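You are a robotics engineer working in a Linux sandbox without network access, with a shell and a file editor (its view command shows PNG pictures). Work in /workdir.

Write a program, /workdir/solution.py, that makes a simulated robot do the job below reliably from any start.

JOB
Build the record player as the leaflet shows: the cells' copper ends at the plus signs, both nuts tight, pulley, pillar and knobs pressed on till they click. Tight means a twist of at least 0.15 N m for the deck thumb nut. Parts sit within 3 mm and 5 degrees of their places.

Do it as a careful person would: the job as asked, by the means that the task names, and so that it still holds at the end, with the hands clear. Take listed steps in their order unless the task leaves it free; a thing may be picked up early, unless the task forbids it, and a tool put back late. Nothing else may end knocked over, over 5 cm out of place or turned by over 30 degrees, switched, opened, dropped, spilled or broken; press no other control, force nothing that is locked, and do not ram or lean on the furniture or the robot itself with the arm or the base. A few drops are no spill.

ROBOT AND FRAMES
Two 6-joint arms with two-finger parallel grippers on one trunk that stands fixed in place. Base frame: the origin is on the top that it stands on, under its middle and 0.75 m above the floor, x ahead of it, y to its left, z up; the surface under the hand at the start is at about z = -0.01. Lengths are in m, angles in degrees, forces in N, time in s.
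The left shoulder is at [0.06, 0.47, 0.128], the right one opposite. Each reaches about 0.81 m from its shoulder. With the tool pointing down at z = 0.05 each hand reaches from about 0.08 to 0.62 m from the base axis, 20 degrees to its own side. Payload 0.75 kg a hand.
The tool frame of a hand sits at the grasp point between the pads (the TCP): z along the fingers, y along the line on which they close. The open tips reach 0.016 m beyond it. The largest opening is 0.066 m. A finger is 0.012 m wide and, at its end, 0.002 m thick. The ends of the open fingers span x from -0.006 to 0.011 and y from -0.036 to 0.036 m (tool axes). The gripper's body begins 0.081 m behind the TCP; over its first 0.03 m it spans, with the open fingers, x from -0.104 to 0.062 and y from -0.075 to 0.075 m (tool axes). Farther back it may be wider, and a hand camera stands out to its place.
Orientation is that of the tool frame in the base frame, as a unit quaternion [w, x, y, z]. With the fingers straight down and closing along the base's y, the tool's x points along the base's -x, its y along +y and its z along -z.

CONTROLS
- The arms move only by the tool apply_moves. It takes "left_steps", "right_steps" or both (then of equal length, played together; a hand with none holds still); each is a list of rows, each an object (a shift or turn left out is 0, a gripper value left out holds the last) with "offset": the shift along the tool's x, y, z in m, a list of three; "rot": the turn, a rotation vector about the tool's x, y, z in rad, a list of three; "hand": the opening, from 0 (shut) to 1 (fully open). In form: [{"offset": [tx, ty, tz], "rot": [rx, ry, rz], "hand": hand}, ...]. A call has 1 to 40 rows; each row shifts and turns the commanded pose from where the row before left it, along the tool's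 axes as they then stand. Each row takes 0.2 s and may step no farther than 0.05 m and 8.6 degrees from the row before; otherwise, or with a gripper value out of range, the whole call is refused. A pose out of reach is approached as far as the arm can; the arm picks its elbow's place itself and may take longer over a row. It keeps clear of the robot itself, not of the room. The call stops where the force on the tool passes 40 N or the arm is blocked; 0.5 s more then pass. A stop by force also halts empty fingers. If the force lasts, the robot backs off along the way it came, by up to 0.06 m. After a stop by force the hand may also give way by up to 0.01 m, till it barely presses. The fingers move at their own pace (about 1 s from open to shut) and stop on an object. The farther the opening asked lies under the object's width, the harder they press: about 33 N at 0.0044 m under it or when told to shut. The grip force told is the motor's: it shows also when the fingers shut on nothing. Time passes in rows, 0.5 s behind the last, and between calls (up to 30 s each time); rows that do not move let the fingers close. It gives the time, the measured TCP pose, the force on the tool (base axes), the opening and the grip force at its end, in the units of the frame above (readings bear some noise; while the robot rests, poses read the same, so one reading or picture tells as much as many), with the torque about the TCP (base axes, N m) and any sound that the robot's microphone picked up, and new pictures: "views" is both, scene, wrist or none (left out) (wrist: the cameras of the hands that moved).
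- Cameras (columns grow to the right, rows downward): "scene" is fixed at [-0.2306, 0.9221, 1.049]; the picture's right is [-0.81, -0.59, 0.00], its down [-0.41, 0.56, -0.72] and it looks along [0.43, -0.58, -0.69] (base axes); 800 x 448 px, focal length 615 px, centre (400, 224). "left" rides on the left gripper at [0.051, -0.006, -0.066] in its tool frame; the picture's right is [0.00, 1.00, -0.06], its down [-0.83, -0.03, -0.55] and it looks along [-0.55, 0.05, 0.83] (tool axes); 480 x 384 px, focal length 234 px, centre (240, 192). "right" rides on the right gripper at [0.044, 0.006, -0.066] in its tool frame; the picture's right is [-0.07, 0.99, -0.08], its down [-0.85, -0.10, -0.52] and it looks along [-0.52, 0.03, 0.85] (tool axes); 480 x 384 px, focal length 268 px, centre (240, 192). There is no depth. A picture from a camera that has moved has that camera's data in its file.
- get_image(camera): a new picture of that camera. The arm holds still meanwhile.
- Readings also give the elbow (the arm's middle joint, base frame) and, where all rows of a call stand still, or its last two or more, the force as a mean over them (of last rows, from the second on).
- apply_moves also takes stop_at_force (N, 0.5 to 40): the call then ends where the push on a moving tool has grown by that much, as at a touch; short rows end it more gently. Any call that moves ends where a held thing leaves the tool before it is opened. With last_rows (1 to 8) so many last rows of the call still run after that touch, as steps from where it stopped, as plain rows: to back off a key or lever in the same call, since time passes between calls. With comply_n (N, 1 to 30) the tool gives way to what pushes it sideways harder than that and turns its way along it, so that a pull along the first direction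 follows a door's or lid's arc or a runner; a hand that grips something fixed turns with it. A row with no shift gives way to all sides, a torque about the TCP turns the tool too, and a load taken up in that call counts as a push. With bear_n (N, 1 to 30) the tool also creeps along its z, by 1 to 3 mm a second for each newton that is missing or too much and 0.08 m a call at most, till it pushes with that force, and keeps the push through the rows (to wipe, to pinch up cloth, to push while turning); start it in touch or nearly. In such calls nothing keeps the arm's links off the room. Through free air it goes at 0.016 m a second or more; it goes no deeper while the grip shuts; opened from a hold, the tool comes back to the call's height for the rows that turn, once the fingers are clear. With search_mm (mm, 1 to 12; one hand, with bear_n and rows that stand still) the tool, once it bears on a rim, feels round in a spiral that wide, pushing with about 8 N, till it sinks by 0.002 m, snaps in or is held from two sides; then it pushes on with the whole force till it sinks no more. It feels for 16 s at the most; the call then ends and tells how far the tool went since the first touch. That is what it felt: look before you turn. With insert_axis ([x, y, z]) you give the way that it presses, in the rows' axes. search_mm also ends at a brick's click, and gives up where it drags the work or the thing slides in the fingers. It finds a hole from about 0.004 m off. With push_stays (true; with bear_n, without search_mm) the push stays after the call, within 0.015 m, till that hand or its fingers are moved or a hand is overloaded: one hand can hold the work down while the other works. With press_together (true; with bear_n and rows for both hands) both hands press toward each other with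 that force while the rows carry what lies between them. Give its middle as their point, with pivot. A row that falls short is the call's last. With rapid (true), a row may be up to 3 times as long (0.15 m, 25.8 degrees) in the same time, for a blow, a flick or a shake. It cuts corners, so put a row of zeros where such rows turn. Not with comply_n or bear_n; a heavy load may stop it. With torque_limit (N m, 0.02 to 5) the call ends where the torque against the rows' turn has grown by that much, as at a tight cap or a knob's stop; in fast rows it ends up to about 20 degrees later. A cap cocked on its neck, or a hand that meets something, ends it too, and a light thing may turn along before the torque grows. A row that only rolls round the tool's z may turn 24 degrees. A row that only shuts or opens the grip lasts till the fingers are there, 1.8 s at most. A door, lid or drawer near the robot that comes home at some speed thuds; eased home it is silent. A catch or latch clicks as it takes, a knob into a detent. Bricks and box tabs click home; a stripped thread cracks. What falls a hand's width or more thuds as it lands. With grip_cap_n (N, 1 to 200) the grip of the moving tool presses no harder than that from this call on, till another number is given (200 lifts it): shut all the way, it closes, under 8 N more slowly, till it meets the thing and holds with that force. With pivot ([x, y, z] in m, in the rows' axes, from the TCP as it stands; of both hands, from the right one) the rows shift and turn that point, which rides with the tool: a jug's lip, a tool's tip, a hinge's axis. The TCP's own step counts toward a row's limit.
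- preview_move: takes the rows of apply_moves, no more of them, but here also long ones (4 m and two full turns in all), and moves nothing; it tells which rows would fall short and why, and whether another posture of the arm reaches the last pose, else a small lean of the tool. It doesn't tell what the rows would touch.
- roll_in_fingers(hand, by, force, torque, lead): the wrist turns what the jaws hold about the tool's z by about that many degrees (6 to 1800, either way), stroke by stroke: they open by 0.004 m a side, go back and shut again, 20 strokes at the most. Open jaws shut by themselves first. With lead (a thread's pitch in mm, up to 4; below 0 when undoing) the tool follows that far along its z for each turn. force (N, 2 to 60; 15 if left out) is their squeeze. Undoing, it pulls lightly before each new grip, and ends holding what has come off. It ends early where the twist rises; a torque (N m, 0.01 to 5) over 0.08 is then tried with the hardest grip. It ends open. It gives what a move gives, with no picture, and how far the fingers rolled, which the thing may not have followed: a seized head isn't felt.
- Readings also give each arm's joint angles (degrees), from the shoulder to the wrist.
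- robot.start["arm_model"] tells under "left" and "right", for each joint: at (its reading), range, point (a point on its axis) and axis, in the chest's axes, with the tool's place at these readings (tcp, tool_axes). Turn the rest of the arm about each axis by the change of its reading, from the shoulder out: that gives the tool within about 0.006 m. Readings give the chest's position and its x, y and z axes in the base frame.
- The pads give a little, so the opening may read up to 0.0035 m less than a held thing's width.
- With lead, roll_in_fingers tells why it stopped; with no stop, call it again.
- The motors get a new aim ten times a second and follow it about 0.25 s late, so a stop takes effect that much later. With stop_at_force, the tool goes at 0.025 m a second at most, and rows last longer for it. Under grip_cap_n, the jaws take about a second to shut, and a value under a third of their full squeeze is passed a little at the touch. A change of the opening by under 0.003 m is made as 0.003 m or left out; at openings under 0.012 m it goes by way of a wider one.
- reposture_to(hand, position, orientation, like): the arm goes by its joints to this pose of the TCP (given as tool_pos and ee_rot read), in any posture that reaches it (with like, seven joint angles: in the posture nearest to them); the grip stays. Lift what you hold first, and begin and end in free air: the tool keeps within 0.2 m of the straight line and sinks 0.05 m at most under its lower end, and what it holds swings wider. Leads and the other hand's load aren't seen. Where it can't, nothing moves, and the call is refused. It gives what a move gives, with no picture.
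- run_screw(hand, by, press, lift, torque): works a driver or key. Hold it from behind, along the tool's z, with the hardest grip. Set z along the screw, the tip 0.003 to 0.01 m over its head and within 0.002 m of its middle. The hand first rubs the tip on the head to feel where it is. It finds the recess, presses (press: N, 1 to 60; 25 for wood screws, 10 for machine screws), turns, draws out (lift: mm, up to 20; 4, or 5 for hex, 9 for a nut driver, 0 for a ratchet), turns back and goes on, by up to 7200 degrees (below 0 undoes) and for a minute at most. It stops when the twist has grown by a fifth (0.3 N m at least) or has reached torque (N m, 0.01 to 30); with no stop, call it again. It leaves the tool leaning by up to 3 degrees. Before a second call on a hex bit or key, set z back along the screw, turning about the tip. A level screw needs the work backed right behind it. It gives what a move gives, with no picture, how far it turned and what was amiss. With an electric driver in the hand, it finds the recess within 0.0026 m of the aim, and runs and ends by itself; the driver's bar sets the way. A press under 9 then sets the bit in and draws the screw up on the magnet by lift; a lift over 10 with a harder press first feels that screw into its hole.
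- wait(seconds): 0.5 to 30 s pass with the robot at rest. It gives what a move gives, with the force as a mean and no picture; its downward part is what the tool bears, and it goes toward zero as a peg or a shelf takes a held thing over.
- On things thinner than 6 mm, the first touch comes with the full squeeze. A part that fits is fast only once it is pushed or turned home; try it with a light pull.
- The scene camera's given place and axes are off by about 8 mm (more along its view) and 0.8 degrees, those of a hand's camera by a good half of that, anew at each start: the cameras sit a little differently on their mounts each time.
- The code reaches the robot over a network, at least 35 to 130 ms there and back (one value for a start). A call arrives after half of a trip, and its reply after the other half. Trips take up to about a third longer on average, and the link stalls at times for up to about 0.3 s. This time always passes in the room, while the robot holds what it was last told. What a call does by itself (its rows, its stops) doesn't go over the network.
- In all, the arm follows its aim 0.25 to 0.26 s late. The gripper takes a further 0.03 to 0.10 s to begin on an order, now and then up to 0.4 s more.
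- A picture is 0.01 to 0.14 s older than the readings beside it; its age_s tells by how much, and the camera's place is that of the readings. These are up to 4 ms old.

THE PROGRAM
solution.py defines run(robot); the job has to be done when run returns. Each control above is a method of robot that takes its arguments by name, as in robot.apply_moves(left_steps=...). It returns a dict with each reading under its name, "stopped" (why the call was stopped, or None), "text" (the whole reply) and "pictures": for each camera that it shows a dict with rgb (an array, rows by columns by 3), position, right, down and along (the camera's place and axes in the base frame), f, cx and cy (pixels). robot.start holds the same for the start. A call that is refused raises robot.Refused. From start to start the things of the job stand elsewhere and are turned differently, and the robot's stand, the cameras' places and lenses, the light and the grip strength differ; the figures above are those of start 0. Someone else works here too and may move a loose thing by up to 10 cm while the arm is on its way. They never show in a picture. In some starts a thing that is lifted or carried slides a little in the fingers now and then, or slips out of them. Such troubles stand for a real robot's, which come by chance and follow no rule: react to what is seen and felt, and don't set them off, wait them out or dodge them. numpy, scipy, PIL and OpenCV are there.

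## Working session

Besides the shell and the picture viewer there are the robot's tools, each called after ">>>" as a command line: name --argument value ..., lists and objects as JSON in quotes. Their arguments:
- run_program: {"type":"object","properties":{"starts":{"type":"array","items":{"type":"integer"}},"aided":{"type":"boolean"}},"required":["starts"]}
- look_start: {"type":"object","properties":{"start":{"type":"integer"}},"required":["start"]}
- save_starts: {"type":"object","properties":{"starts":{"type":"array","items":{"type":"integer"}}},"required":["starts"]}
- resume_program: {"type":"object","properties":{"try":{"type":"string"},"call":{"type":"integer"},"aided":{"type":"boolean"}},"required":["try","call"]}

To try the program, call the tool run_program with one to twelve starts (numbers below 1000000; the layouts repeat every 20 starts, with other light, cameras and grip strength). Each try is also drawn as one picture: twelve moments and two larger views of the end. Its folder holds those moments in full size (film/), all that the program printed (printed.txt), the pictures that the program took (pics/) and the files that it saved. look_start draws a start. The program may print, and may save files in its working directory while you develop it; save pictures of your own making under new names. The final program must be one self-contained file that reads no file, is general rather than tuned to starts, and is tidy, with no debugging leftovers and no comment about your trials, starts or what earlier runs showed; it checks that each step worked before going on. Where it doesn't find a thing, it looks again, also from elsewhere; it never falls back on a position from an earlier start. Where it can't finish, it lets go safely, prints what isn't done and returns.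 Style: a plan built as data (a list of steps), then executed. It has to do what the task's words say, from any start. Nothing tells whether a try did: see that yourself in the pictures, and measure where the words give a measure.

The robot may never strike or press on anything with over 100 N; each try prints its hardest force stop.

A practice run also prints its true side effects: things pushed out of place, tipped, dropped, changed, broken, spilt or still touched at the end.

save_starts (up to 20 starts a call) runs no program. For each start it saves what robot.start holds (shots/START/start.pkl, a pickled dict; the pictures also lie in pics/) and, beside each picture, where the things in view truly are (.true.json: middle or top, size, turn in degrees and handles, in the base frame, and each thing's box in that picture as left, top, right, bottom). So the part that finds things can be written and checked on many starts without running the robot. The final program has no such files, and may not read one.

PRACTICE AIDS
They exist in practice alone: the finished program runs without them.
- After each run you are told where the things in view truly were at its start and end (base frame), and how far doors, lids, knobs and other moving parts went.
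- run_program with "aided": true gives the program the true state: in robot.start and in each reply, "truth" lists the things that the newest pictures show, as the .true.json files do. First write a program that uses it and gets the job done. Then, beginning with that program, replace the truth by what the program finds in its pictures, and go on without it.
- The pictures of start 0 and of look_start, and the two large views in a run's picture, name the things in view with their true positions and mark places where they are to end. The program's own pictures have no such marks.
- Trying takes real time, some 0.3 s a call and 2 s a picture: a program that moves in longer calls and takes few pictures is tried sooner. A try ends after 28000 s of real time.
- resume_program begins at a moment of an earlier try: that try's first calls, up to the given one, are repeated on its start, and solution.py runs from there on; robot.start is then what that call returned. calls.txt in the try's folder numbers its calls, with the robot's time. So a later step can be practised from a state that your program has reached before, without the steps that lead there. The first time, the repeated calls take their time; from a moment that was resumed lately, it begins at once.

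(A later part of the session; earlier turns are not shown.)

```bash
cd /workdir; cat src/30_vision.py src/58_scene.py
```

```text
# ---------------------------------------------------------------------------
# Pictures, and fitting shapes to their edges
# ---------------------------------------------------------------------------

OPPONENT = np.array([[1 / 3, 1 / 3, 1 / 3], [0.8, -0.8, 0], [0.35, 0.35, -0.7]], np.float32)


class View:
    """One picture with its camera's pose; `free` marks the pixels that the robot itself does not cover."""

    def __init__(self, rgb, focal, centre, camera_pose):
        self.rgb = np.ascontiguousarray(rgb, np.uint8)
        self.focal, self.centre, self.pose = focal, np.array(centre) - 0.5, camera_pose
        self.free = np.ones(self.rgb.shape[:2], np.uint8)

    def seen_from(self, frame):
        """The same picture with its camera's pose given in another frame."""
        other = copy.copy(self)
        other.pose = inverse(frame) @ self.pose
        return other

    @lru_cache(12)
    def slopes(self):
        """Colour gradients along columns and rows, and the contrast that counts as a clear edge at each pixel."""
        colour = cv2.GaussianBlur(cv2.transform(self.rgb.astype(np.float32), OPPONENT), (0, 0), 0.7)
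        clear = 1.2 + 0.02 * cv2.GaussianBlur(colour[..., 0], (0, 0), 2.0)
        return cv2.Scharr(colour, -1, 1, 0) / 32, cv2.Scharr(colour, -1, 0, 1) / 32, clear

    @lru_cache(6)
    def edge_field(self):
        """The edges, widened a little, as vectors of twice their normal's direction."""
        by_column, by_row, clear = self.slopes()
        doubled = ((by_column + 1j * by_row) ** 2).sum(-1)
        return ndimage.gaussian_filter(doubled / (abs(doubled) + 1.5 * clear ** 2), 0.7)

    def project(self, points):
        local = (points - self.pose[:3, 3]) @ self.pose[:3, :3]
        return local[..., :2] / np.maximum(local[..., 2:], 1e-4) * self.focal + self.centre

    def rays(self, pixels):
        flat = (np.asarray(pixels) - self.centre) / self.focal
        return unit(np.concatenate([flat, np.ones_like(flat[..., :1])], -1)) @ self.pose[:3, :3].T

    def shows(self, points):
        return lookup(self.free, self.project(points)) > 0


def lookup(image, pixels):
    """The image's values at the nearest pixels; zero outside it."""
    column, row = np.moveaxis(np.rint(np.clip(pixels, -1, 9999)).astype(np.int32), -1, 0)
    height, width = image.shape[:2]
    inside = (column >= 0) & (column < width) & (row >= 0) & (row < height)
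    values = image[np.where(inside, row, 0), np.where(inside, column, 0)]
    return values * inside.reshape(inside.shape + (1,) * (image.ndim - 2))


def sample(image, pixels):
    return cv2.remap(image, pixels.astype(np.float32), None, cv2.INTER_CUBIC, borderMode=cv2.BORDER_REPLICATE)


def unhidden(view, shape, where, points, wanted, others):
    """The numbers of those wanted points of a placed shape that nothing hides from the view."""
    eye = apply(inverse(where), view.pose[:3, 3])
    index = np.flatnonzero(wanted & view.shows(apply(where, points)))
    index = index[~shape.hides(points[index], eye)]
    for other in others:
        index = index[~other.hides(apply(where, points[index]), view.pose[:3, 3])]
    return index


def visible_outline(view, shape, where, others=(), reach=2.0):
    """The edge points of a placed shape that the view can show: index, point, image normal and weight."""
    eye = apply(inverse(where), view.pose[:3, 3])
    points, insets, tangents, weight = shape.outline(eye, (reach + 1.5) / view.focal)
    index = unhidden(view, shape, where, points, weight > 0, others)
    points = (points + insets)[index]
    step = view.project(apply(where, points + 1e-5 * tangents[index])) - view.project(apply(where, points))
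    return index, points, unit(np.c_[step[:, 1], -step[:, 0]]), weight[index]


def find_edges(view, pixels, normals, reach):
    """Along each normal, the offset of the likeliest edge and how clear it is (0 to 1)."""
    offsets = np.arange(-int(2 * reach) - 1, int(2 * reach) + 2) / 2
    line = pixels[:, None] + offsets[:, None] * normals[:, None]
    side = np.c_[-normals[:, 1], normals[:, 0]][:, None]
    by_column, by_row, clear = view.slopes()
    by_column, by_row = (sum(sample(g, line + k * side) for k in (-1.2, 0, 1.2)) / 3 for g in (by_column, by_row))
    nx, ny = normals[:, None, :1], normals[:, None, 1:]
    across, along = norm(by_column * nx + by_row * ny), norm(by_row * nx - by_column * ny)
    strength = np.maximum(across - along, 0) / sample(clear, line)
    before, here, after = across[:, :-2], across[:, 1:-1], across[:, 2:]
    strength = (strength * lookup(view.free, line))[:, 1:-1] * (here >= before) * (here > after)
    found = offsets[1:-1] + 0.25 * (before - after) / np.minimum(before - 2 * here + after, -1e-6)
    appeal = strength / (strength + 2.5) * np.exp(-(offsets[1:-1] / reach) ** 2)
    best = np.arange(len(pixels)), appeal.argmax(1)
    return np.clip(found[best], -reach - 1, reach + 1), strength[best] ** 2 / (strength[best] ** 2 + 0.5)


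@dataclass
class Fit:
    pose: np.ndarray
    information: np.ndarray
    support: float      # share of the expected outline that the pictures confirm
    seen: float         # how many outline points were in view
    stretch: float = 0.0        # by what share the shape looks larger than it is modelled


def fit_shape(shape, views, start, trust, reaches=(5, 3, 2, 1.5), others=(), slack=0.0, expected=None):
    """Refine a shape's pose on image edges.

    `trust` is the information matrix of the expected pose, for twists in the shape's frame;
    `slack` is how far each camera may stand off its given place.
    """
    where = start
    expected = start if expected is None else expected
    for reach in reaches:
        terms = []
        for view in views:
            _, points, normals, weight = visible_outline(view, shape, where, others, reach)
            if len(points) < 4:
                continue
            offset, clear = find_edges(view, view.project(apply(where, points)), normals, reach)
            into = inverse(view.pose) @ where
            local = apply(into, points)
            pull = np.c_[normals, -dot(normals, local[:, :2]) / local[:, 2]] * view.focal / local[:, 2:]
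            pull = pull @ into[:3, :3]
            play = normals * slack * view.focal / local[:, 2:]
            terms.append((np.c_[pull, np.cross(points, pull)], play, offset, clear, weight, dot(pull, points)))
        if not terms:
            return Fit(where, np.zeros((6, 6)), 0.0, 0.0)
        offset, clear, weight, growth = (np.concatenate([term[i] for term in terms]) for i in (2, 3, 4, 5))
        jacobian = np.c_[np.vstack([term[0] for term in terms]), block_diag(*(term[1] for term in terms))]
        prior = block_diag(trust, np.eye(2 * len(terms)))
        drift = np.r_[to_twist(inverse(where) @ expected), np.zeros(2 * len(terms))]
        miss = offset
        for width in np.array([0.7, 0.45, 0.3, 0.3]) * reach:
            share = weight * clear / (1 + (miss / width) ** 2) ** 2 / (0.4 * reach) ** 2
            normal = jacobian.T @ (jacobian * share[:, None])
            step = np.linalg.solve(normal + prior, jacobian.T @ (share * offset) + prior @ drift)
            miss = offset - jacobian @ step
        where = where @ from_twist(step)
    support = np.sum(weight * clear * np.exp(-(miss / 0.9) ** 2)) / np.sum(weight)
    growth -= jacobian @ np.linalg.solve(normal + prior, jacobian.T @ (share * growth))
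    return Fit(where, normal[:6, :6], support, np.sum(weight), share * growth @ miss / (share * growth @ growth + 1))


def trusting(where, shift, spin, axes=None):
    """Information matrix for a pose known to within these shifts and spins, given along some axes."""
    into = (np.eye(3) if axes is None else axes).T @ where[:3, :3]
    return block_diag(*(into.T @ np.diag(np.ones(3) / np.square(spread)) @ into for spread in (shift, spin)))
# ---------------------------------------------------------------------------
# The scene: what is known of the workplace
# ---------------------------------------------------------------------------

CROSS = np.c_[SQUARE, np.zeros(4)]
LEAST_SCORE = 0.27
OUTLINES = {CASE: (137, 97, RIM), DECK: (140, 100, 0), BOARD: (*BOARD_HALF, 0)}     # half sizes and height


def find_plate(kind, views, height, scales):
    """The case, deck or board by its outline, which lies at this height; and its scale."""
    *half, top = OUTLINES[kind]
    found = []
    for (outline, scale), yaw in itertools.product(rectangles(views, height, half, scales, 2), (0, np.pi)):
        where = outline @ pose(-top * scale * MM * EZ, turn(yaw * EZ))
        near = nearest_views(views, apply(where, kind.build(Shape(scale)).edges[::10, :3]), 12)
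        for reaches in ((10, 6), (5, 3), (3, 2)):
            fit = fit_shape(kind.build(Shape(scale)), near, where, trusting(where, 0.01, (0.01, 0.01, 0.05)), reaches,
                            slack=0.5 * MM)
            where, scale = fit.pose, scale * (1 + np.clip(fit.stretch, -0.03, 0.03) * (len(scales) > 1))
        found.append((fit.support, where, scale))
    support, where, scale = max(found, key=lambda option: option[0])
    if support < 0.33:
        raise Trouble(f"the {kind.name} was not found")
    return Thing(kind, kind.build(Shape(scale)), where), scale


def find_leaflet(points, case):
    """The leaflet's easel as a box behind the plane that holds most of the points above the case's height."""
    points = points[(points[:, 2] > case.pose[2, 3] + 0.07) & (norm(points - case.middle) < 0.5)]
    if len(points) < 50:
        raise Trouble("the leaflet was not found")
    a, b, c = points[np.random.default_rng(0).integers(len(points), size=(3, 400))]
    normals = unit(np.cross(b - a, c - a))
    on_plane = (abs(points @ normals.T - dot(normals, a)) < 4 * MM) & (norm(normals) > 0.5)
    points = points[on_plane[:, on_plane.sum(0).argmax()]]
    normal = np.linalg.svd(points - points.mean(0), full_matrices=False)[2][2]
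    normal *= np.sign(normal @ (case.middle - points[0]))
    across = unit(np.cross(EZ, normal))
    where = pose(points.mean(0), np.transpose([across, np.cross(normal, across), normal]))
    low, high = np.percentile(apply(inverse(where), points)[:, 0] / MM, (1, 99)) + (-40, 40)
    return Thing(None, Shape().solid(((low + high) / 2, 50, -100), ((high - low) / 2, 300, 100)), where)


def robot_body(arms):
    shape = Shape().solid((0, 0, 50), (52, 52, 60), is_round=True).solid((-15, 0, 400), (40, 40, 400), is_round=True)
    for x, y, _ in (arm.chain.shoulder / MM for arm in arms):
        shape.solid((x - 48, y, 5), (150, 102, 13)).solid((x, y, 120), (68, 68, 120), is_round=True)
    return Thing(None, shape, np.eye(4))


class Scene:
    """Built from a survey of the workplace, which also calibrates the arms."""

    def __init__(self, arms, views):
        calibration = Calibration(arms, views)
        calibration.on_features()
        self.case, scale = find_plate(CASE, views, 0.05, (0.92, 0.96, 1.0, 1.04))
        foot = self.case.pose[2, 3]
        self.deck = find_plate(DECK, views, foot + 12 * MM, (scale,))[0]
        self.board = find_plate(BOARD, views, foot, (scale,))[0]
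        plates = self.case, self.deck, self.board
        for reach in (5, 3, 2, 2):
            scale *= 1 + calibration.on_things(plates, reach)
            for plate in plates:
                plate.shape = plate.kind.build(Shape(scale))
        self.unit = scale * MM
        self.shapes = {kind: kind.build(Shape(scale, max(2.0, kind.mark[3] / 20))) for kind in KINDS}
        self.table = self.board.pose[2, 3] - BOARD_THICKNESS * self.unit
        self.fixtures = [self.board, find_leaflet(calibration.points(), self.case), robot_body(arms)]
        self.parts, self.built = [self.case, self.deck], [self.case]
        points = (GRID + self.ground(GRID)[..., None] * EZ)[::3, ::3].reshape(-1, 3)
        self.palette = Palette(views, points[abs(points[:, 2] - self.board.pose[2, 3]) < MM], points)
        self.outlooks = {view.arm: view.seen_from(view.tool) for view in views}
        self.clutter = abs(level_edges(views, self.ground(GRID)))

    @property
    def plate(self):
        """What shows best where the player stands."""
        return self.deck if self.deck in self.built else self.case

    def move(self, thing, where):
        """Give a thing a new pose; all that is built goes with its plate."""
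        change = where @ np.linalg.inv(thing.pose)
        for part in self.built if thing is self.plate else [thing]:
            part.pose = change @ part.pose

    def ground(self, points):
        """The height of what lies under these points."""
        height = np.full(np.shape(points)[:-1], self.table)
        for thing, half, top in ((self.board, BOARD_HALF, 0), (self.case, (132, 92), FLOOR), (self.deck, (140, 100), 0)):
            inside = (abs(apply(inverse(thing.pose), points)[..., :2]) < np.multiply(half, self.unit)).all(-1)
            height = np.where(inside, np.maximum(height, thing.pose[2, 3] + top * self.unit), height)
        return height

    def floors(self, place, others):
        """The heights at which a part may rest at this place: on the ground, or on one of the large things."""
        floors = self.ground(place + CROSS * 8 * MM)
        below = place - np.outer(np.arange(0, 50, 2), MM * EZ)
        raised = any(other.kind in (CASE, DECK, PLATTER) and other.distance(below).min() < 0 for other in others)
        return np.r_[floors, floors.max() + raised * np.array([5, 10, 15]) * self.unit]

    def all_but(self, part):
        return [other for other in self.parts if other is not part]

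    def around(self, point, *apart_from):
        """The things that may hide something at this point."""
        return [part for part in self.parts if part not in apart_from and part.distance(point[None])[0] < 0.05]

    def candidates(self, kind, views, allowed, count):
        """Scored poses at which the views may show a part of this kind."""
        found = []
        for place in likely_places(kind, self.unit / MM, views, self.palette, self.ground(GRID), allowed, count):
            others = self.around(place)
            clear = [view for view in views if not any(other.hides([place], view.pose[:3, 3])[0] for other in others)]
            near = nearest_views(clear, place + CROSS * kind.mark[3] * MM, 5)
            if near:
                floors = self.floors(place, others)
                found.append(recognise(kind, self.shapes[kind], near, self.palette, place, floors, others))
        return found

    def discover(self, wanted, views, near=(0, 0, 0), within=np.inf):
        """Add to the parts those of the wanted kinds that the views show; returns them."""
        points = GRID + (self.ground(GRID)[..., None] + 10 * MM) * EZ
        allowed = norm((GRID - near)[..., :2]) < within
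        for thing in self.fixtures + self.parts:
            allowed &= thing.kind is PLATTER or thing.distance(points) > 0
        options = [(score, Thing(kind, self.shapes[kind], where)) for kind in dict.fromkeys(wanted) for score, where in
                   self.candidates(kind, views, allowed, 3 + 2 * sum(other.paint == kind.paint for other in wanted))]
        wanted, found = list(wanted), []
        for score, thing in sorted(options, key=lambda option: -option[0]):
            skin = apply(thing.pose, thing.shape.skin[:, :3])
            apart = all(np.mean(part.distance(skin) < -1.5 * MM) < 0.08 and part.distance(thing.middle[None])[0] > 0
                        for part in self.parts if {part.kind, thing.kind} != {PILLAR, STAND})
            if score > LEAST_SCORE and thing.kind in wanted and apart:
                wanted.remove(thing.kind)
                found.append(thing)
                self.parts.append(thing)
        return found

    def measure(self, part, views, expected=()):
        """Refine the pose of a part from close views; tells whether it is still there."""
        others = self.around(part.middle, part)
        if part.kind in OUTLINES:
            spin = np.radians([0.02, 0.02, 2] if part in self.built else 1.5)
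            fit = max((fit_shape(part.shape, views, where, trusting(where, 3 * MM, spin), (12, 8, 5, 3, 2), others,
                                 0.5 * MM) for where in (part.pose, *expected)), key=lambda fit: fit.support)
            score, where = 0.7 * fit.support, fit.pose
        else:
            mark = apply(part.pose, np.multiply(part.kind.mark[:3], self.unit))
            score, where = recognise(part.kind, part.shape, views, self.palette, mark, self.floors(mark, others),
                                     others, [part.pose, *expected])
            if part.kind is KNOB:
                where = bore_at_foot(part.shape, views, where)
        if score > LEAST_SCORE:
            self.move(part, where)
        return score > LEAST_SCORE

    def sight(self, thing, views):
        """Correct the pose of something built, as one hand sees it from close by; tells whether it shows."""
        arm, (height, tilt) = views[0].arm, (1.5, 0.02) if thing is self.plate else (0.2, 0.2)
        others = [other for other in self.around(arm.tool[:3, 3] - 0.03 * EZ) + self.built
                  if other not in (thing, arm.held)]
        if arm.held:
            others.append(Thing(None, arm.held.shape, views[0].tool @ arm.grip))
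        trust = trusting(thing.pose, np.multiply((1.5, 1.5, height), MM), np.radians([tilt, tilt, 0.3]))
        fit = fit_shape(thing.shape, views, thing.pose, trust, (7, 5, 3, 2), set(others), 0.3 * MM * (len(views) > 1))
        if fit.support > 0.25:
            self.move(thing, fit.pose)
        return fit.support > 0.25

    def find_again(self, part, views, near=(0, 0, 0), within=np.inf):
        """Give a part that has moved its new pose; tells whether the views show it."""
        known = self.parts
        self.parts = [other for other in known if other is not part]
        try:
            if part.kind in OUTLINES:
                height = part.pose[2, 3] + OUTLINES[part.kind][2] * self.unit
                found = find_plate(part.kind, views, height, (self.unit / MM,))[:1]
            else:
                found = self.discover([part.kind], views, near, within)
        except Trouble:
            found = []
        self.parts = known
        if found:
            self.move(part, found[0].pose)
        return bool(found)

    def clearance(self, tools, spheres, things):
        """The least gap between spheres that ride with each tool pose and the fixtures or these things."""
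        centres = spheres[:, :3] @ np.swapaxes(tools[:, :3, :3], 1, 2) + tools[:, None, :3, 3]
        gap = centres[..., 2] - self.table
        for thing in self.fixtures + things:
            gap = np.minimum(gap, thing.distance(centres))
        return gap - spheres[:, 3]
```

```bash
cd /workdir; cat src/55_find.py; cat dev/log.py; cat full.py; cat dev/harness.py
```

```text
# ---------------------------------------------------------------------------
# Finding things in pictures
# ---------------------------------------------------------------------------

GRID_STEP = 3 * MM
GRID = np.stack(np.meshgrid(np.arange(-0.06, 0.74, GRID_STEP), np.arange(-0.66, 0.66, GRID_STEP), [0.0],
                            indexing="ij"), -1)[:, :, 0]


def peaks(score, apart, count):
    """The grid places of the highest local maxima."""
    top = (score == ndimage.maximum_filter(score, 2 * int(apart / GRID_STEP) + 1)) & (score > 0)
    return [tuple(cell) for cell in np.argwhere(top)[np.argsort(-score[top])[:count]]]


def level_edges(views, height):
    """Edges on which the views agree at this height, as vectors of twice their direction."""
    total, count = 0.0, 0.5
    for view in views:
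        pixels = view.project(GRID + np.multiply.outer(height, EZ))
        shown = cv2.erode(lookup(view.free, pixels), np.ones((3, 3))) * (norm(GRID - view.pose[:3, 3]) < 0.5)
        plan = sample(cv2.GaussianBlur(view.rgb, (0, 0), 1.2), pixels).astype(np.float32) @ OPPONENT.T
        doubled = ((cv2.Sobel(plan, -1, 0, 1) + 1j * cv2.Sobel(plan, -1, 1, 0)) ** 2).sum(-1)
        total, count = total + shown * doubled / (abs(doubled) + 40 ** 2), count + shown
    return ndimage.gaussian_filter(total / count, 1.0)


def rectangles(views, height, half, scales, count=3):
    """Likely level rectangles of this size: the pose of their middle, and their scale."""
    spectrum = np.fft.fft2(level_edges(views, height))
    options = list(itertools.product(scales, np.arange(0, np.pi, 6 / max(half))))
    corners = np.array([complex(i * half[0], j * half[1]) for i, j in SQUARE]) * MM / GRID_STEP
    sides = np.roll(corners, -1) - corners
    border = corners + np.linspace(0, 1, 200)[:, None] * sides
    best, choice = np.zeros(spectrum.shape), np.zeros(spectrum.shape, int)
    for index, (scale, yaw) in enumerate(options):
        cells, template = np.rint(border * scale * np.exp(1j * yaw)), np.zeros_like(spectrum)
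        np.add.at(template, (cells.real.astype(int), cells.imag.astype(int)),
                  np.broadcast_to(-(sides * np.exp(1j * yaw)) ** 2 / abs(sides), cells.shape))
        score = np.fft.ifft2(spectrum * np.fft.fft2(template).conj()).real
        best, choice = np.maximum(best, score), np.where(score > best, index, choice)
    return [(pose(GRID[cell] + height * EZ, turn(options[choice[cell]][1] * EZ)), options[choice[cell]][0])
            for cell in peaks(best, 0.03, count)]


def circles(views, height, radius):
    """For each grid place, how well the views show a level circle round it."""
    reach = np.arange(-int(radius / GRID_STEP) - 2, int(radius / GRID_STEP) + 3)
    offset = reach[:, None] + 1j * reach
    band = np.exp(-(abs(offset) - radius / GRID_STEP) ** 2)
    return ndimage.correlate(level_edges(views, height), band * np.exp(2j * np.angle(offset)) / band.sum()).real


def nearest_views(views, points, count):
    """The views that show most of these points, and largest."""
    points = np.reshape(points, (-1, 3))
    worth = [np.mean(view.shows(points) / norm(points - view.pose[:3, 3])) for view in views]
    return [views[i] for i in np.argsort(worth)[::-1][:count] if worth[i] > 0]


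class Palette:
    """Tells how surely a pixel shows a paint rather than the usual colours of the workplace."""

    LOW, STEP, SIZE = np.array([-1.1, -1.7, -2.2]), np.array([0.06, 0.06, 0.15]), (46, 46, 24)

    def __init__(self, views, board_points, table_points):
        def colours(view, points):
            return lookup(view.rgb, view.project(points[view.shows(points)]))

        self.grey = {arm: np.median(np.vstack([colours(view, board_points) for view in views if view.arm is arm]), 0)
                     for arm in {view.arm for view in views}}
        seen = np.concatenate([self.bins(colours(view, table_points), view.arm) for view in views])
        usual = ndimage.gaussian_filter(np.bincount(seen, minlength=np.prod(self.SIZE)).reshape(self.SIZE) / len(seen), 0.7)
        centres = self.LOW + self.STEP * np.indices(self.SIZE).reshape(3, -1).T
        self.odds = np.array([np.exp(-0.5 * norm((centres - mean) / spread) ** 2) for mean, spread in PAINTS.values()])
        self.odds /= self.odds.sum(1, keepdims=True)
        self.odds = (self.odds / (self.odds + 2 * usual.ravel() + 2e-5)).astype(np.float32)

    def bins(self, rgb, arm):
        tint = np.log(rgb / self.grey[arm] + 0.06) @ np.array([[1, -1, 0], [0, -1, 1], [1 / 3] * 3]).T
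        index = np.rint((tint - self.LOW) / self.STEP).astype(int)
        return np.ravel_multi_index(tuple(np.moveaxis(index, -1, 0)), self.SIZE, mode="clip").astype(np.uint16)

    @lru_cache(40)
    def binned(self, view):
        return self.bins(cv2.GaussianBlur(view.rgb, (0, 0), 0.7), view.arm)

    def sureness(self, view, pixels, paint):
        return self.odds[paint, lookup(self.binned(view), pixels)]


def likely_places(kind, scale, views, palette, ground, allowed, count):
    """Grid places at which most views show this kind's colour or rim."""
    size, paint = kind.mark[3] * MM / GRID_STEP, list(PAINTS).index(kind.paint)
    points = GRID + (ground + min(kind.mark[3], 13) * MM)[..., None] * EZ
    total, weight = 0.0, 3.0
    for view in views:
        pixels = view.project(points)
        shown = lookup(view.free, pixels)
        sure = palette.sureness(view, pixels, paint) * shown
        worth = shown * np.maximum(1 / norm(points - view.pose[:3, 3]) ** 2 - 4, 0)
        total += worth * (cv2.GaussianBlur(sure, (0, 0), 0.55 * size) - cv2.GaussianBlur(sure, (0, 0), 1.4 * size))
        weight += worth
    score = total / weight
    if kind.rim:
        score += 0.4 * circles(views, ground + kind.rim[1] * scale * MM, kind.rim[0] * scale * MM)
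    return [points[cell] for cell in peaks(score * allowed - 0.02, 1.2 * kind.mark[3] * MM, count)]


def likeness(shape, views, palette, where, shifts=np.zeros((1, 3)), others=()):
    """For each shift of the pose, how well the edges and how well the colours agree with the views (0 to 1)."""
    edges, edge_count, colours, colour_count = np.zeros(len(shifts)), 5.0, np.zeros(len(shifts)), 2.0
    middle = apply(where, shape.middle)
    for view in views:
        moves = np.float32(view.project(middle + shifts) - view.project(middle))[:, None]
        _, points, normals, weight = visible_outline(view, shape, where, others)
        found = lookup(view.edge_field(), np.float32(view.project(apply(where, points))) + moves)
        edges, edge_count = edges + (found * (normals @ (1, -1j)) ** 2).real @ weight, edge_count + weight.sum()
        eye = apply(inverse(where), view.pose[:3, 3])
        facing = dot(unit(eye - shape.skin[:, :3]), shape.skin[:, 3:6])
        index = unhidden(view, shape, where, shape.skin[:, :3], (facing > 0.3) & (shape.skin[:, 6] != STEEL), others)
        pixels = np.float32(view.project(apply(where, shape.skin[index, :3]))) + moves
        colours += palette.sureness(view, pixels, shape.skin[index, 6].astype(int)) @ facing[index]
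        colour_count += facing[index].sum()
    return edges / edge_count, colours / colour_count


def stances(kind):
    """The rotations to try for a loose part, and for each whether it lies flat."""
    for axis, tilt in [(1, tilt) for tilt in kind.tilts] + [(0, nod) for nod in kind.nods]:
        count = 1 + int(17 * abs(np.sin(tilt * DEG))) if kind.is_round else 7 + int(norm(kind.mark[:2]))
        for rotation in about(2, np.arange(count) * 2 * np.pi / count) @ about(axis, tilt * DEG):
            yield rotation, tilt % 90 == 0


def resting(shape, rotation, place):
    """The pose at which a shape so turned has its origin over the place and its lowest point level with it."""
    return pose(place - (shape.edges[:, :3] @ rotation[2]).min() * EZ, rotation)


def recognise(kind, shape, views, palette, place, floors, others=(), expected=()):
    """The best score and pose of a part whose mark is near this place; a part seen before has expected poses."""
    span = int(np.clip(kind.mark[3] / 3, 4, 12))
    steps = np.arange(-span, span + 1) * 1.8 * MM
    guesses = {True: [], False: []}
    for rotation, flat in stances(kind):
        lifts = np.unique(floors) if flat else np.arange(min(floors), max(floors) + 2 * MM, 3 * MM)
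        shifts = np.array(list(itertools.product(steps, steps, lifts - lifts[0])))
        where = resting(shape, rotation, np.r_[(place - rotation @ kind.mark[:3] * shape.unit)[:2], lifts[0]])
        edges, colours = likeness(shape, views[:4], palette, where, shifts, others)
        score = edges + 0.4 * colours
        guesses[flat].append((score.max(), shifted(where, shifts[score.argmax()])))
    found = []
    for options, count, shift, spin, worth in ((guesses[True], 3, (3, 3, 1), (0.3, 0.3, 6), 1.0),
                                               (guesses[True] + guesses[False], 3, 3, 8, 0.85)):
        for where in [*expected, *(guess[1] for guess in sorted(options, key=lambda guess: -guess[0])[:count])]:
            trust = trusting(where, np.multiply(shift, MM), np.radians(spin))
            fit = fit_shape(shape, views, where, trust, (4, 3, 2.5, 2, 1.5), others, 0.6 * MM)
            found.append((worth * rating(kind, shape, views, palette, fit, others, bool(expected)), fit.pose))
    return max(found, key=lambda option: option[0])


def spill(kind, shape, view, palette, where):
    """How much of the part's colour shows just outside its outline."""
    hull = cv2.convexHull(view.project(apply(where, shape.edges[:, :3])).astype(np.float32))[:, 0]
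    out = about(2, np.arange(24) * np.pi / 12)[:, :2, 0]
    margin = 1 + 1.2 * MM * view.focal / norm(where[:3, 3] - view.pose[:3, 3])
    return palette.sureness(view, hull[(hull @ out.T).argmax(0)] + margin * out, list(PAINTS).index(kind.paint)).mean()


def rating(kind, shape, views, palette, fit, others, seen_before):
    colours = likeness(shape, views, palette, fit.pose, others=others)[1][0]
    beyond = np.mean([spill(kind, shape, view, palette, fit.pose) for view in views])
    colours = max(colours - (0.4 if kind.paint == "dark" else 1) * beyond, 0.45 * colours * seen_before)
    shown = np.any([view.shows(apply(fit.pose, shape.edges[:, :3])) for view in views], 0).mean()
    return fit.support * shown * np.sqrt(colours)


def upside_down(shape, where):
    return where @ turned(np.eye(4), about(0, np.pi), shape.middle * EZ)


def bore_at_foot(shape, views, where):
    """The pose of a knob, turned over if its bore shows as a dark spot on the other end."""
    def brightness(view, centre, radius):
        points = centre + radius * about(2, SPINS[::3])[:, :, 0]
        return sample(view.rgb, view.project(apply(where, points))[None]).mean(-1) + 3

    evidence = 0.0
    for view, (centre, sign) in itertools.product(views, ((0 * EZ, 1), (2 * shape.middle * EZ, -1))):
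        facing = sign * unit(apply(where, centre) - view.pose[:3, 3]) @ where[:3, 2]
        darker = np.median(brightness(view, centre, 6 * MM)) / np.percentile(brightness(view, centre, 1.3 * MM), 30)
        evidence += sign * max(facing - 0.2, 0) * np.clip(4 * np.log(darker) - 1, -1, 2)
    return where if evidence >= 0 else upside_down(shape, where)


STEEL = list(PAINTS).index("steel")


@dataclass(eq=False)
class Thing:
    kind: Kind
    shape: Shape
    pose: np.ndarray

    @property
    def middle(self):
        return apply(self.pose, self.shape.middle)

    @property
    def corners(self):
        """Those of a box round the thing, with a small margin."""
        half = np.ptp(self.shape.edges[:, :3], axis=0) / 2 + 4 * MM
        return apply(self.pose, self.shape.middle + half * list(itertools.product((1, -1), repeat=3)))

    def distance(self, points):
        return self.shape.distance(apply(inverse(self.pose), points))

    def hides(self, points, eye):
        return self.shape.hides(apply(inverse(self.pose), points), apply(inverse(self.pose), eye))
CTX=dict(ref=None,tag='',n=0,t=0,b=None,pic=-1)
def mm(v): return '['+' '.join('%.1f'%x for x in np.ravel(v)/MM)+']'
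def nn(v): return '['+' '.join('%.1f'%x for x in np.ravel(v))+']'
class Tap:
    def __init__(s,r): s.r=r; s.start=r.start; s.Refused=r.Refused
    def __getattr__(s,k):
        def f(**a):
            CTX['n']+=1; rep=getattr(s.r,k)(**a); CTX['t']=rep.get('t',CTX['t'])
            if rep.get('truth'): CTX['truth']=rep['truth']
            if k!='get_image':
                odd=[l for l in rep['text'].splitlines() if not l.startswith(('left_','right_','left joints','right joints','chest','t:','truth','{','Moved','Done','moved'))and l.strip()]
                for l in odd:
                    key=''.join(c for c in l if not c.isdigit())
                    if 'heard' in l.lower() or 'click' in l or rep['stopped'] or key not in CTX: say('   TEXT',l.replace('; the commanded pose is now the measured one','')[:200]); CTX[key]=1
            return rep
        return f
def wrapm(cls,name,after=None,before=None):
    old=getattr(cls,name)
    def f(*a,**k):
        s=before(*a,**k) if before else None
        r=old(*a,**k)
        if after: after(s,r,*a,**k)
        return r
    setattr(cls,name,f)
_fit=fit_shape
def fit_shape(*a,**k):
    CTX['fit']=r=_fit(*a,**k); return r
_rec=recognise
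def recognise(*a,**k):
    r=_rec(*a,**k); CTX['score']=r[0]; return r
def _pic(s,v,arm):
    b=CTX['b']; CTX['pic']+=1
    keep(CTX['tag'],v,joints=v.joints,held=arm.held and arm.held.kind.name,grip=arm.grip,truth=CTX.get('truth'),unit=b.scene and b.scene.unit,parts=b.scene and [(p.kind.name,p.pose) for p in b.scene.parts])
wrapm(Arm,'picture',_pic)
def _nudge(s,r,arm,aims,force):
    if CTX['ref'] is not None: say('      c',mm(arm.tool[:3,3]-CTX['ref'][:3,3]),('+' if np.ndim(aims)==1 else '')+'%.0f'%norm(force),'%.0f'%arm.force[2])
wrapm(Arm,'nudge',_nudge)
def _b(self,arm,mouth,*a): CTX['ref']=mouth; CTX['pecks']=0
wrapm(Arm,'advance',lambda s,r,*a:CTX.update(pecks=CTX.get('pecks',0)+1))
wrapm(Builder,'feel_in',lambda s,r,self,arm,mouth,*a:say('  IN' if r else '  NOT IN','pecks',CTX['pecks'],'at',mm(arm.tool[:3,3]-mouth[:3,3]),'lean %.0f'%(angle(mouth[:3,2],-EZ)/DEG)),_b)
wrapm(Builder,'bear_on',lambda s,r,self,arm,goal,way,limit:say('  bore',limit,'click' if r else '','went %.1f left %.1f F %.0f'%((arm.tool-s)[:3,3]@way/MM,(goal-arm.tool)[:3,3]@way/MM,-arm.force@way)),lambda self,arm,*a:(CTX.update(ref=arm.tool) if CTX['ref'] is None else 0,arm.tool)[1])
wrapm(Handler,'travel',None,lambda *a,**k:CTX.update(ref=None))
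wrapm(Scene,'measure',lambda s,r,self,part,*a:say('  measure',part.kind.name,'' if r else 'FAILED','%.2f'%(CTX['fit'].support if part.kind in OUTLINES else CTX['score']),'moved',mm(part.middle-s),'tilt %.0f'%(angle(part.pose[:3,2],EZ)/DEG),'pic',CTX['pic']),lambda self,part,*a:part.middle)
wrapm(Scene,'find_again',lambda s,r,self,part,*a:say('  find_again',part.kind.name,r,'moved',mm(part.middle-s),'pic',CTX['pic']),lambda self,part,*a:part.middle)
wrapm(Builder,'rise',lambda s,r,self,step,part:r is not None and (say('  rise %.1f'%(r/MM)),tell(self,part.kind.name)))
wrapm(Handler,'follow_up',lambda s,r,self,arm,part,*a:say('    follow',mm(part.middle-s),'%.2f'%CTX['fit'].support,'pic',CTX['pic']),lambda self,arm,part,*a:part.middle)
wrapm(Handler,'pick',lambda s,r,self,arm,part,hold,grip:say('  picked',arm.name,'lean %.0f'%(angle(arm.tool[:3,2],-EZ)/DEG),'off',mm((arm.grip@grip)[:3,3]),'w %.1f/%.1f %.0fN'%(arm.opening/MM,hold.width*self.scene.unit/MM,arm.squeeze)))
wrapm(Handler,'put_down',None,lambda self,arm,where:say('  put down at',mm(where[:3,3]),'tilt %.0f'%(angle(where[:3,2],EZ)/DEG)))
wrapm(Handler,'check_grip',lambda s,r,self,arm,view:say('    grip moved',mm(apply(arm.grip,np.multiply(arm.hold.middle,self.scene.unit))-apply(s,np.multiply(arm.hold.middle,self.scene.unit))),nn(rotvec(arm.grip[:3,:3]@s[:3,:3].T)/DEG),'pic',CTX['pic']),lambda self,arm,view:arm.grip)
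wrapm(Scene,'sight',lambda s,r,self,th,views:say('    sight',th.kind.name,'%.2f'%CTX['fit'].support,mm(apply(th.pose@inverse(s)-np.eye(4),views[0].tool[:3,3]))),lambda self,th,views:th.pose)
def _step(self,step):
    CTX['tag']=step.what; say('STEP',PLAN.index(step),step.what,'call',CTX['n'],'t',CTX['t'],'real %d'%(time.time()-CTX.setdefault('t0',time.time())))
    d=dump(self.scene,self.arms)
    if 'dumped' in CTX: del d['odds'],d['clutter']
    CTX['dumped']=1
    with open('states.pkl','ab') as f: pickle.dump(dict(d,step=PLAN.index(step),call=CTX['n']),f)
wrapm(Builder,'carry_out',None,_step)
_send2=Arm.send
def send(self,aims,*a,**k):
    try: _send2(self,aims,*a,**k)
    finally:
        if 'torque_limit' in k or CTX.get('tightening'): say('      n roll %.1f twist %.2f'%(self.joints[5]/DEG,self.twist),nn(self.force),'w%.1f %.0fN'%(self.opening/MM,self.squeeze),mm(apply(self.tool,BETWEEN_PADS)))
Arm.send=send
wrapm(Builder,'tighten',lambda s,r,self,arm,nut,idle:(say('  tighten %.2f idle %.2f'%(r,idle),'after %.0f deg'%((arm.joints[5]-s)/DEG),'x %.1f w %.1f'%((apply(inverse(arm.tool),nut.middle)[0]-PAD_MIDDLE)/MM,arm.opening/MM)),CTX.update(tightening=0)),lambda self,arm,*a:(CTX.update(tightening=1),arm.joints[5])[1])
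wrapm(Handler,'__init__',None,lambda self,r:CTX.update(b=self))
def print(*a,file=None,_p=print):
    if file: _p(*a,file=file)
    else: say('>>',*a)
def which_start(robot):
    return next(n for n in range(20) if np.allclose(pickle.load(open(f'/workdir/shots/{n}/start.pkl','rb'))['left_tool_pos'],robot.start['left_tool_pos'],atol=3e-4))
def tell(b,name,arm=None):
    if arm: arm.picture()
    T=CTX.get('truth') or []; c=[t for t in T if 'case' in t['name']] or CTX.get('case'); CTX['case']=c
    for t in T:
        if t['name'].endswith({'knob':'cap','deck':'plate','idler':'wheel'}.get(name,name)) and c and norm(np.subtract(t['centre'],c[0]['centre']))<.16:
            M=inverse(pose(np.r_[c[0]['centre'][:2],c[0]['foot_top_z'][0]],turn(EZ*c[0]['yaw']*DEG)))
            say('  truth',name,nn(apply(M,t['centre'])/b.scene.unit),'tilt',t['tilt'],'yaw',t['yaw'],'case',c[0]['centre'][:2],c[0]['yaw'])
_run=run
def run(robot):
    _run(Tap(robot)); say('END',CTX['n'],'t',CTX['t'],'cpu %d'%time.process_time())
import pickle, time
np.set_printoptions(precision=2,suppress=True,linewidth=200)
def say(*a):
    with open('out.txt','a') as f: print(*a,file=f)
def restore(arms,d):
    sc=Scene.__new__(Scene); s=d['unit']/MM; sc.unit=d['unit']; K={k.name:k for k in KINDS+(CASE,DECK)}
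    sc.shapes={k:k.build(Shape(s,max(2.0,k.mark[3]/20))) for k in KINDS}
    sc.parts=[Thing(K[n],sc.shapes.get(K[n]) or K[n].build(Shape(s)),p) for n,p in d['parts']]; sc.case,sc.deck=sc.parts[:2]
    sc.board=Thing(BOARD,BOARD.build(Shape(s)),d['board']); sc.table=sc.board.pose[2,3]-12*sc.unit
    L=Shape(); L.solids=d['leaf'][0]; sc.fixtures=[sc.board,Thing(None,L,d['leaf'][1]),robot_body(arms)]
    sc.palette=Palette.__new__(Palette); sc.palette.odds=d['odds'].astype(np.float32); sc.palette.grey={}
    for a in arms: a.zero_error,a.stand_error,a.wrist_error,a.mount,sc.palette.grey[a]=d['arms'][a.name]
    sc.clutter=d.get('clutter'); sc.built=[sc.parts[i] for i in d.get('built',[0])]
    sc.outlooks={}
    for a in arms:
        o=a.opening; a.opening=FULL_OPENING; v=HandView(a,a.robot.start['pictures'][a.name]); a.opening=o; sc.outlooks[a]=v.seen_from(v.tool)
    return sc
_send=Arm.send
def send(self,aims,*a,**k):
    q0,a0=self.joints,self.aim
    try: _send(self,aims,*a,**k)
    finally:
        with open('moves.pkl','ab') as f: pickle.dump((self.name,q0,a0,np.array(aims),self.joints,self.force,self.torque,self.opening,self.squeeze,k),f)
Arm.send=send
def keep(tag,view,**extra):
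    with open('views.pkl','ab') as f: pickle.dump(dict(tag=tag,hand=view.arm.name,rgb=view.rgb,f=view.focal,pose=view.pose,tool=view.tool,free=view.free,opening=view.opening,**extra),f)
def dump(sc,arms):
    return dict(built=[sc.parts.index(p) for p in sc.built],arms={a.name:(a.zero_error,a.stand_error,a.wrist_error,a.mount,sc.palette.grey[a]) for a in arms},clutter=sc.clutter.astype(np.float32),unit=sc.unit,board=sc.board.pose,leaf=(sc.fixtures[1].shape.solids,sc.fixtures[1].pose),parts=[(p.kind.name,p.pose) for p in sc.parts],odds=sc.palette.odds.astype(np.float16))
```

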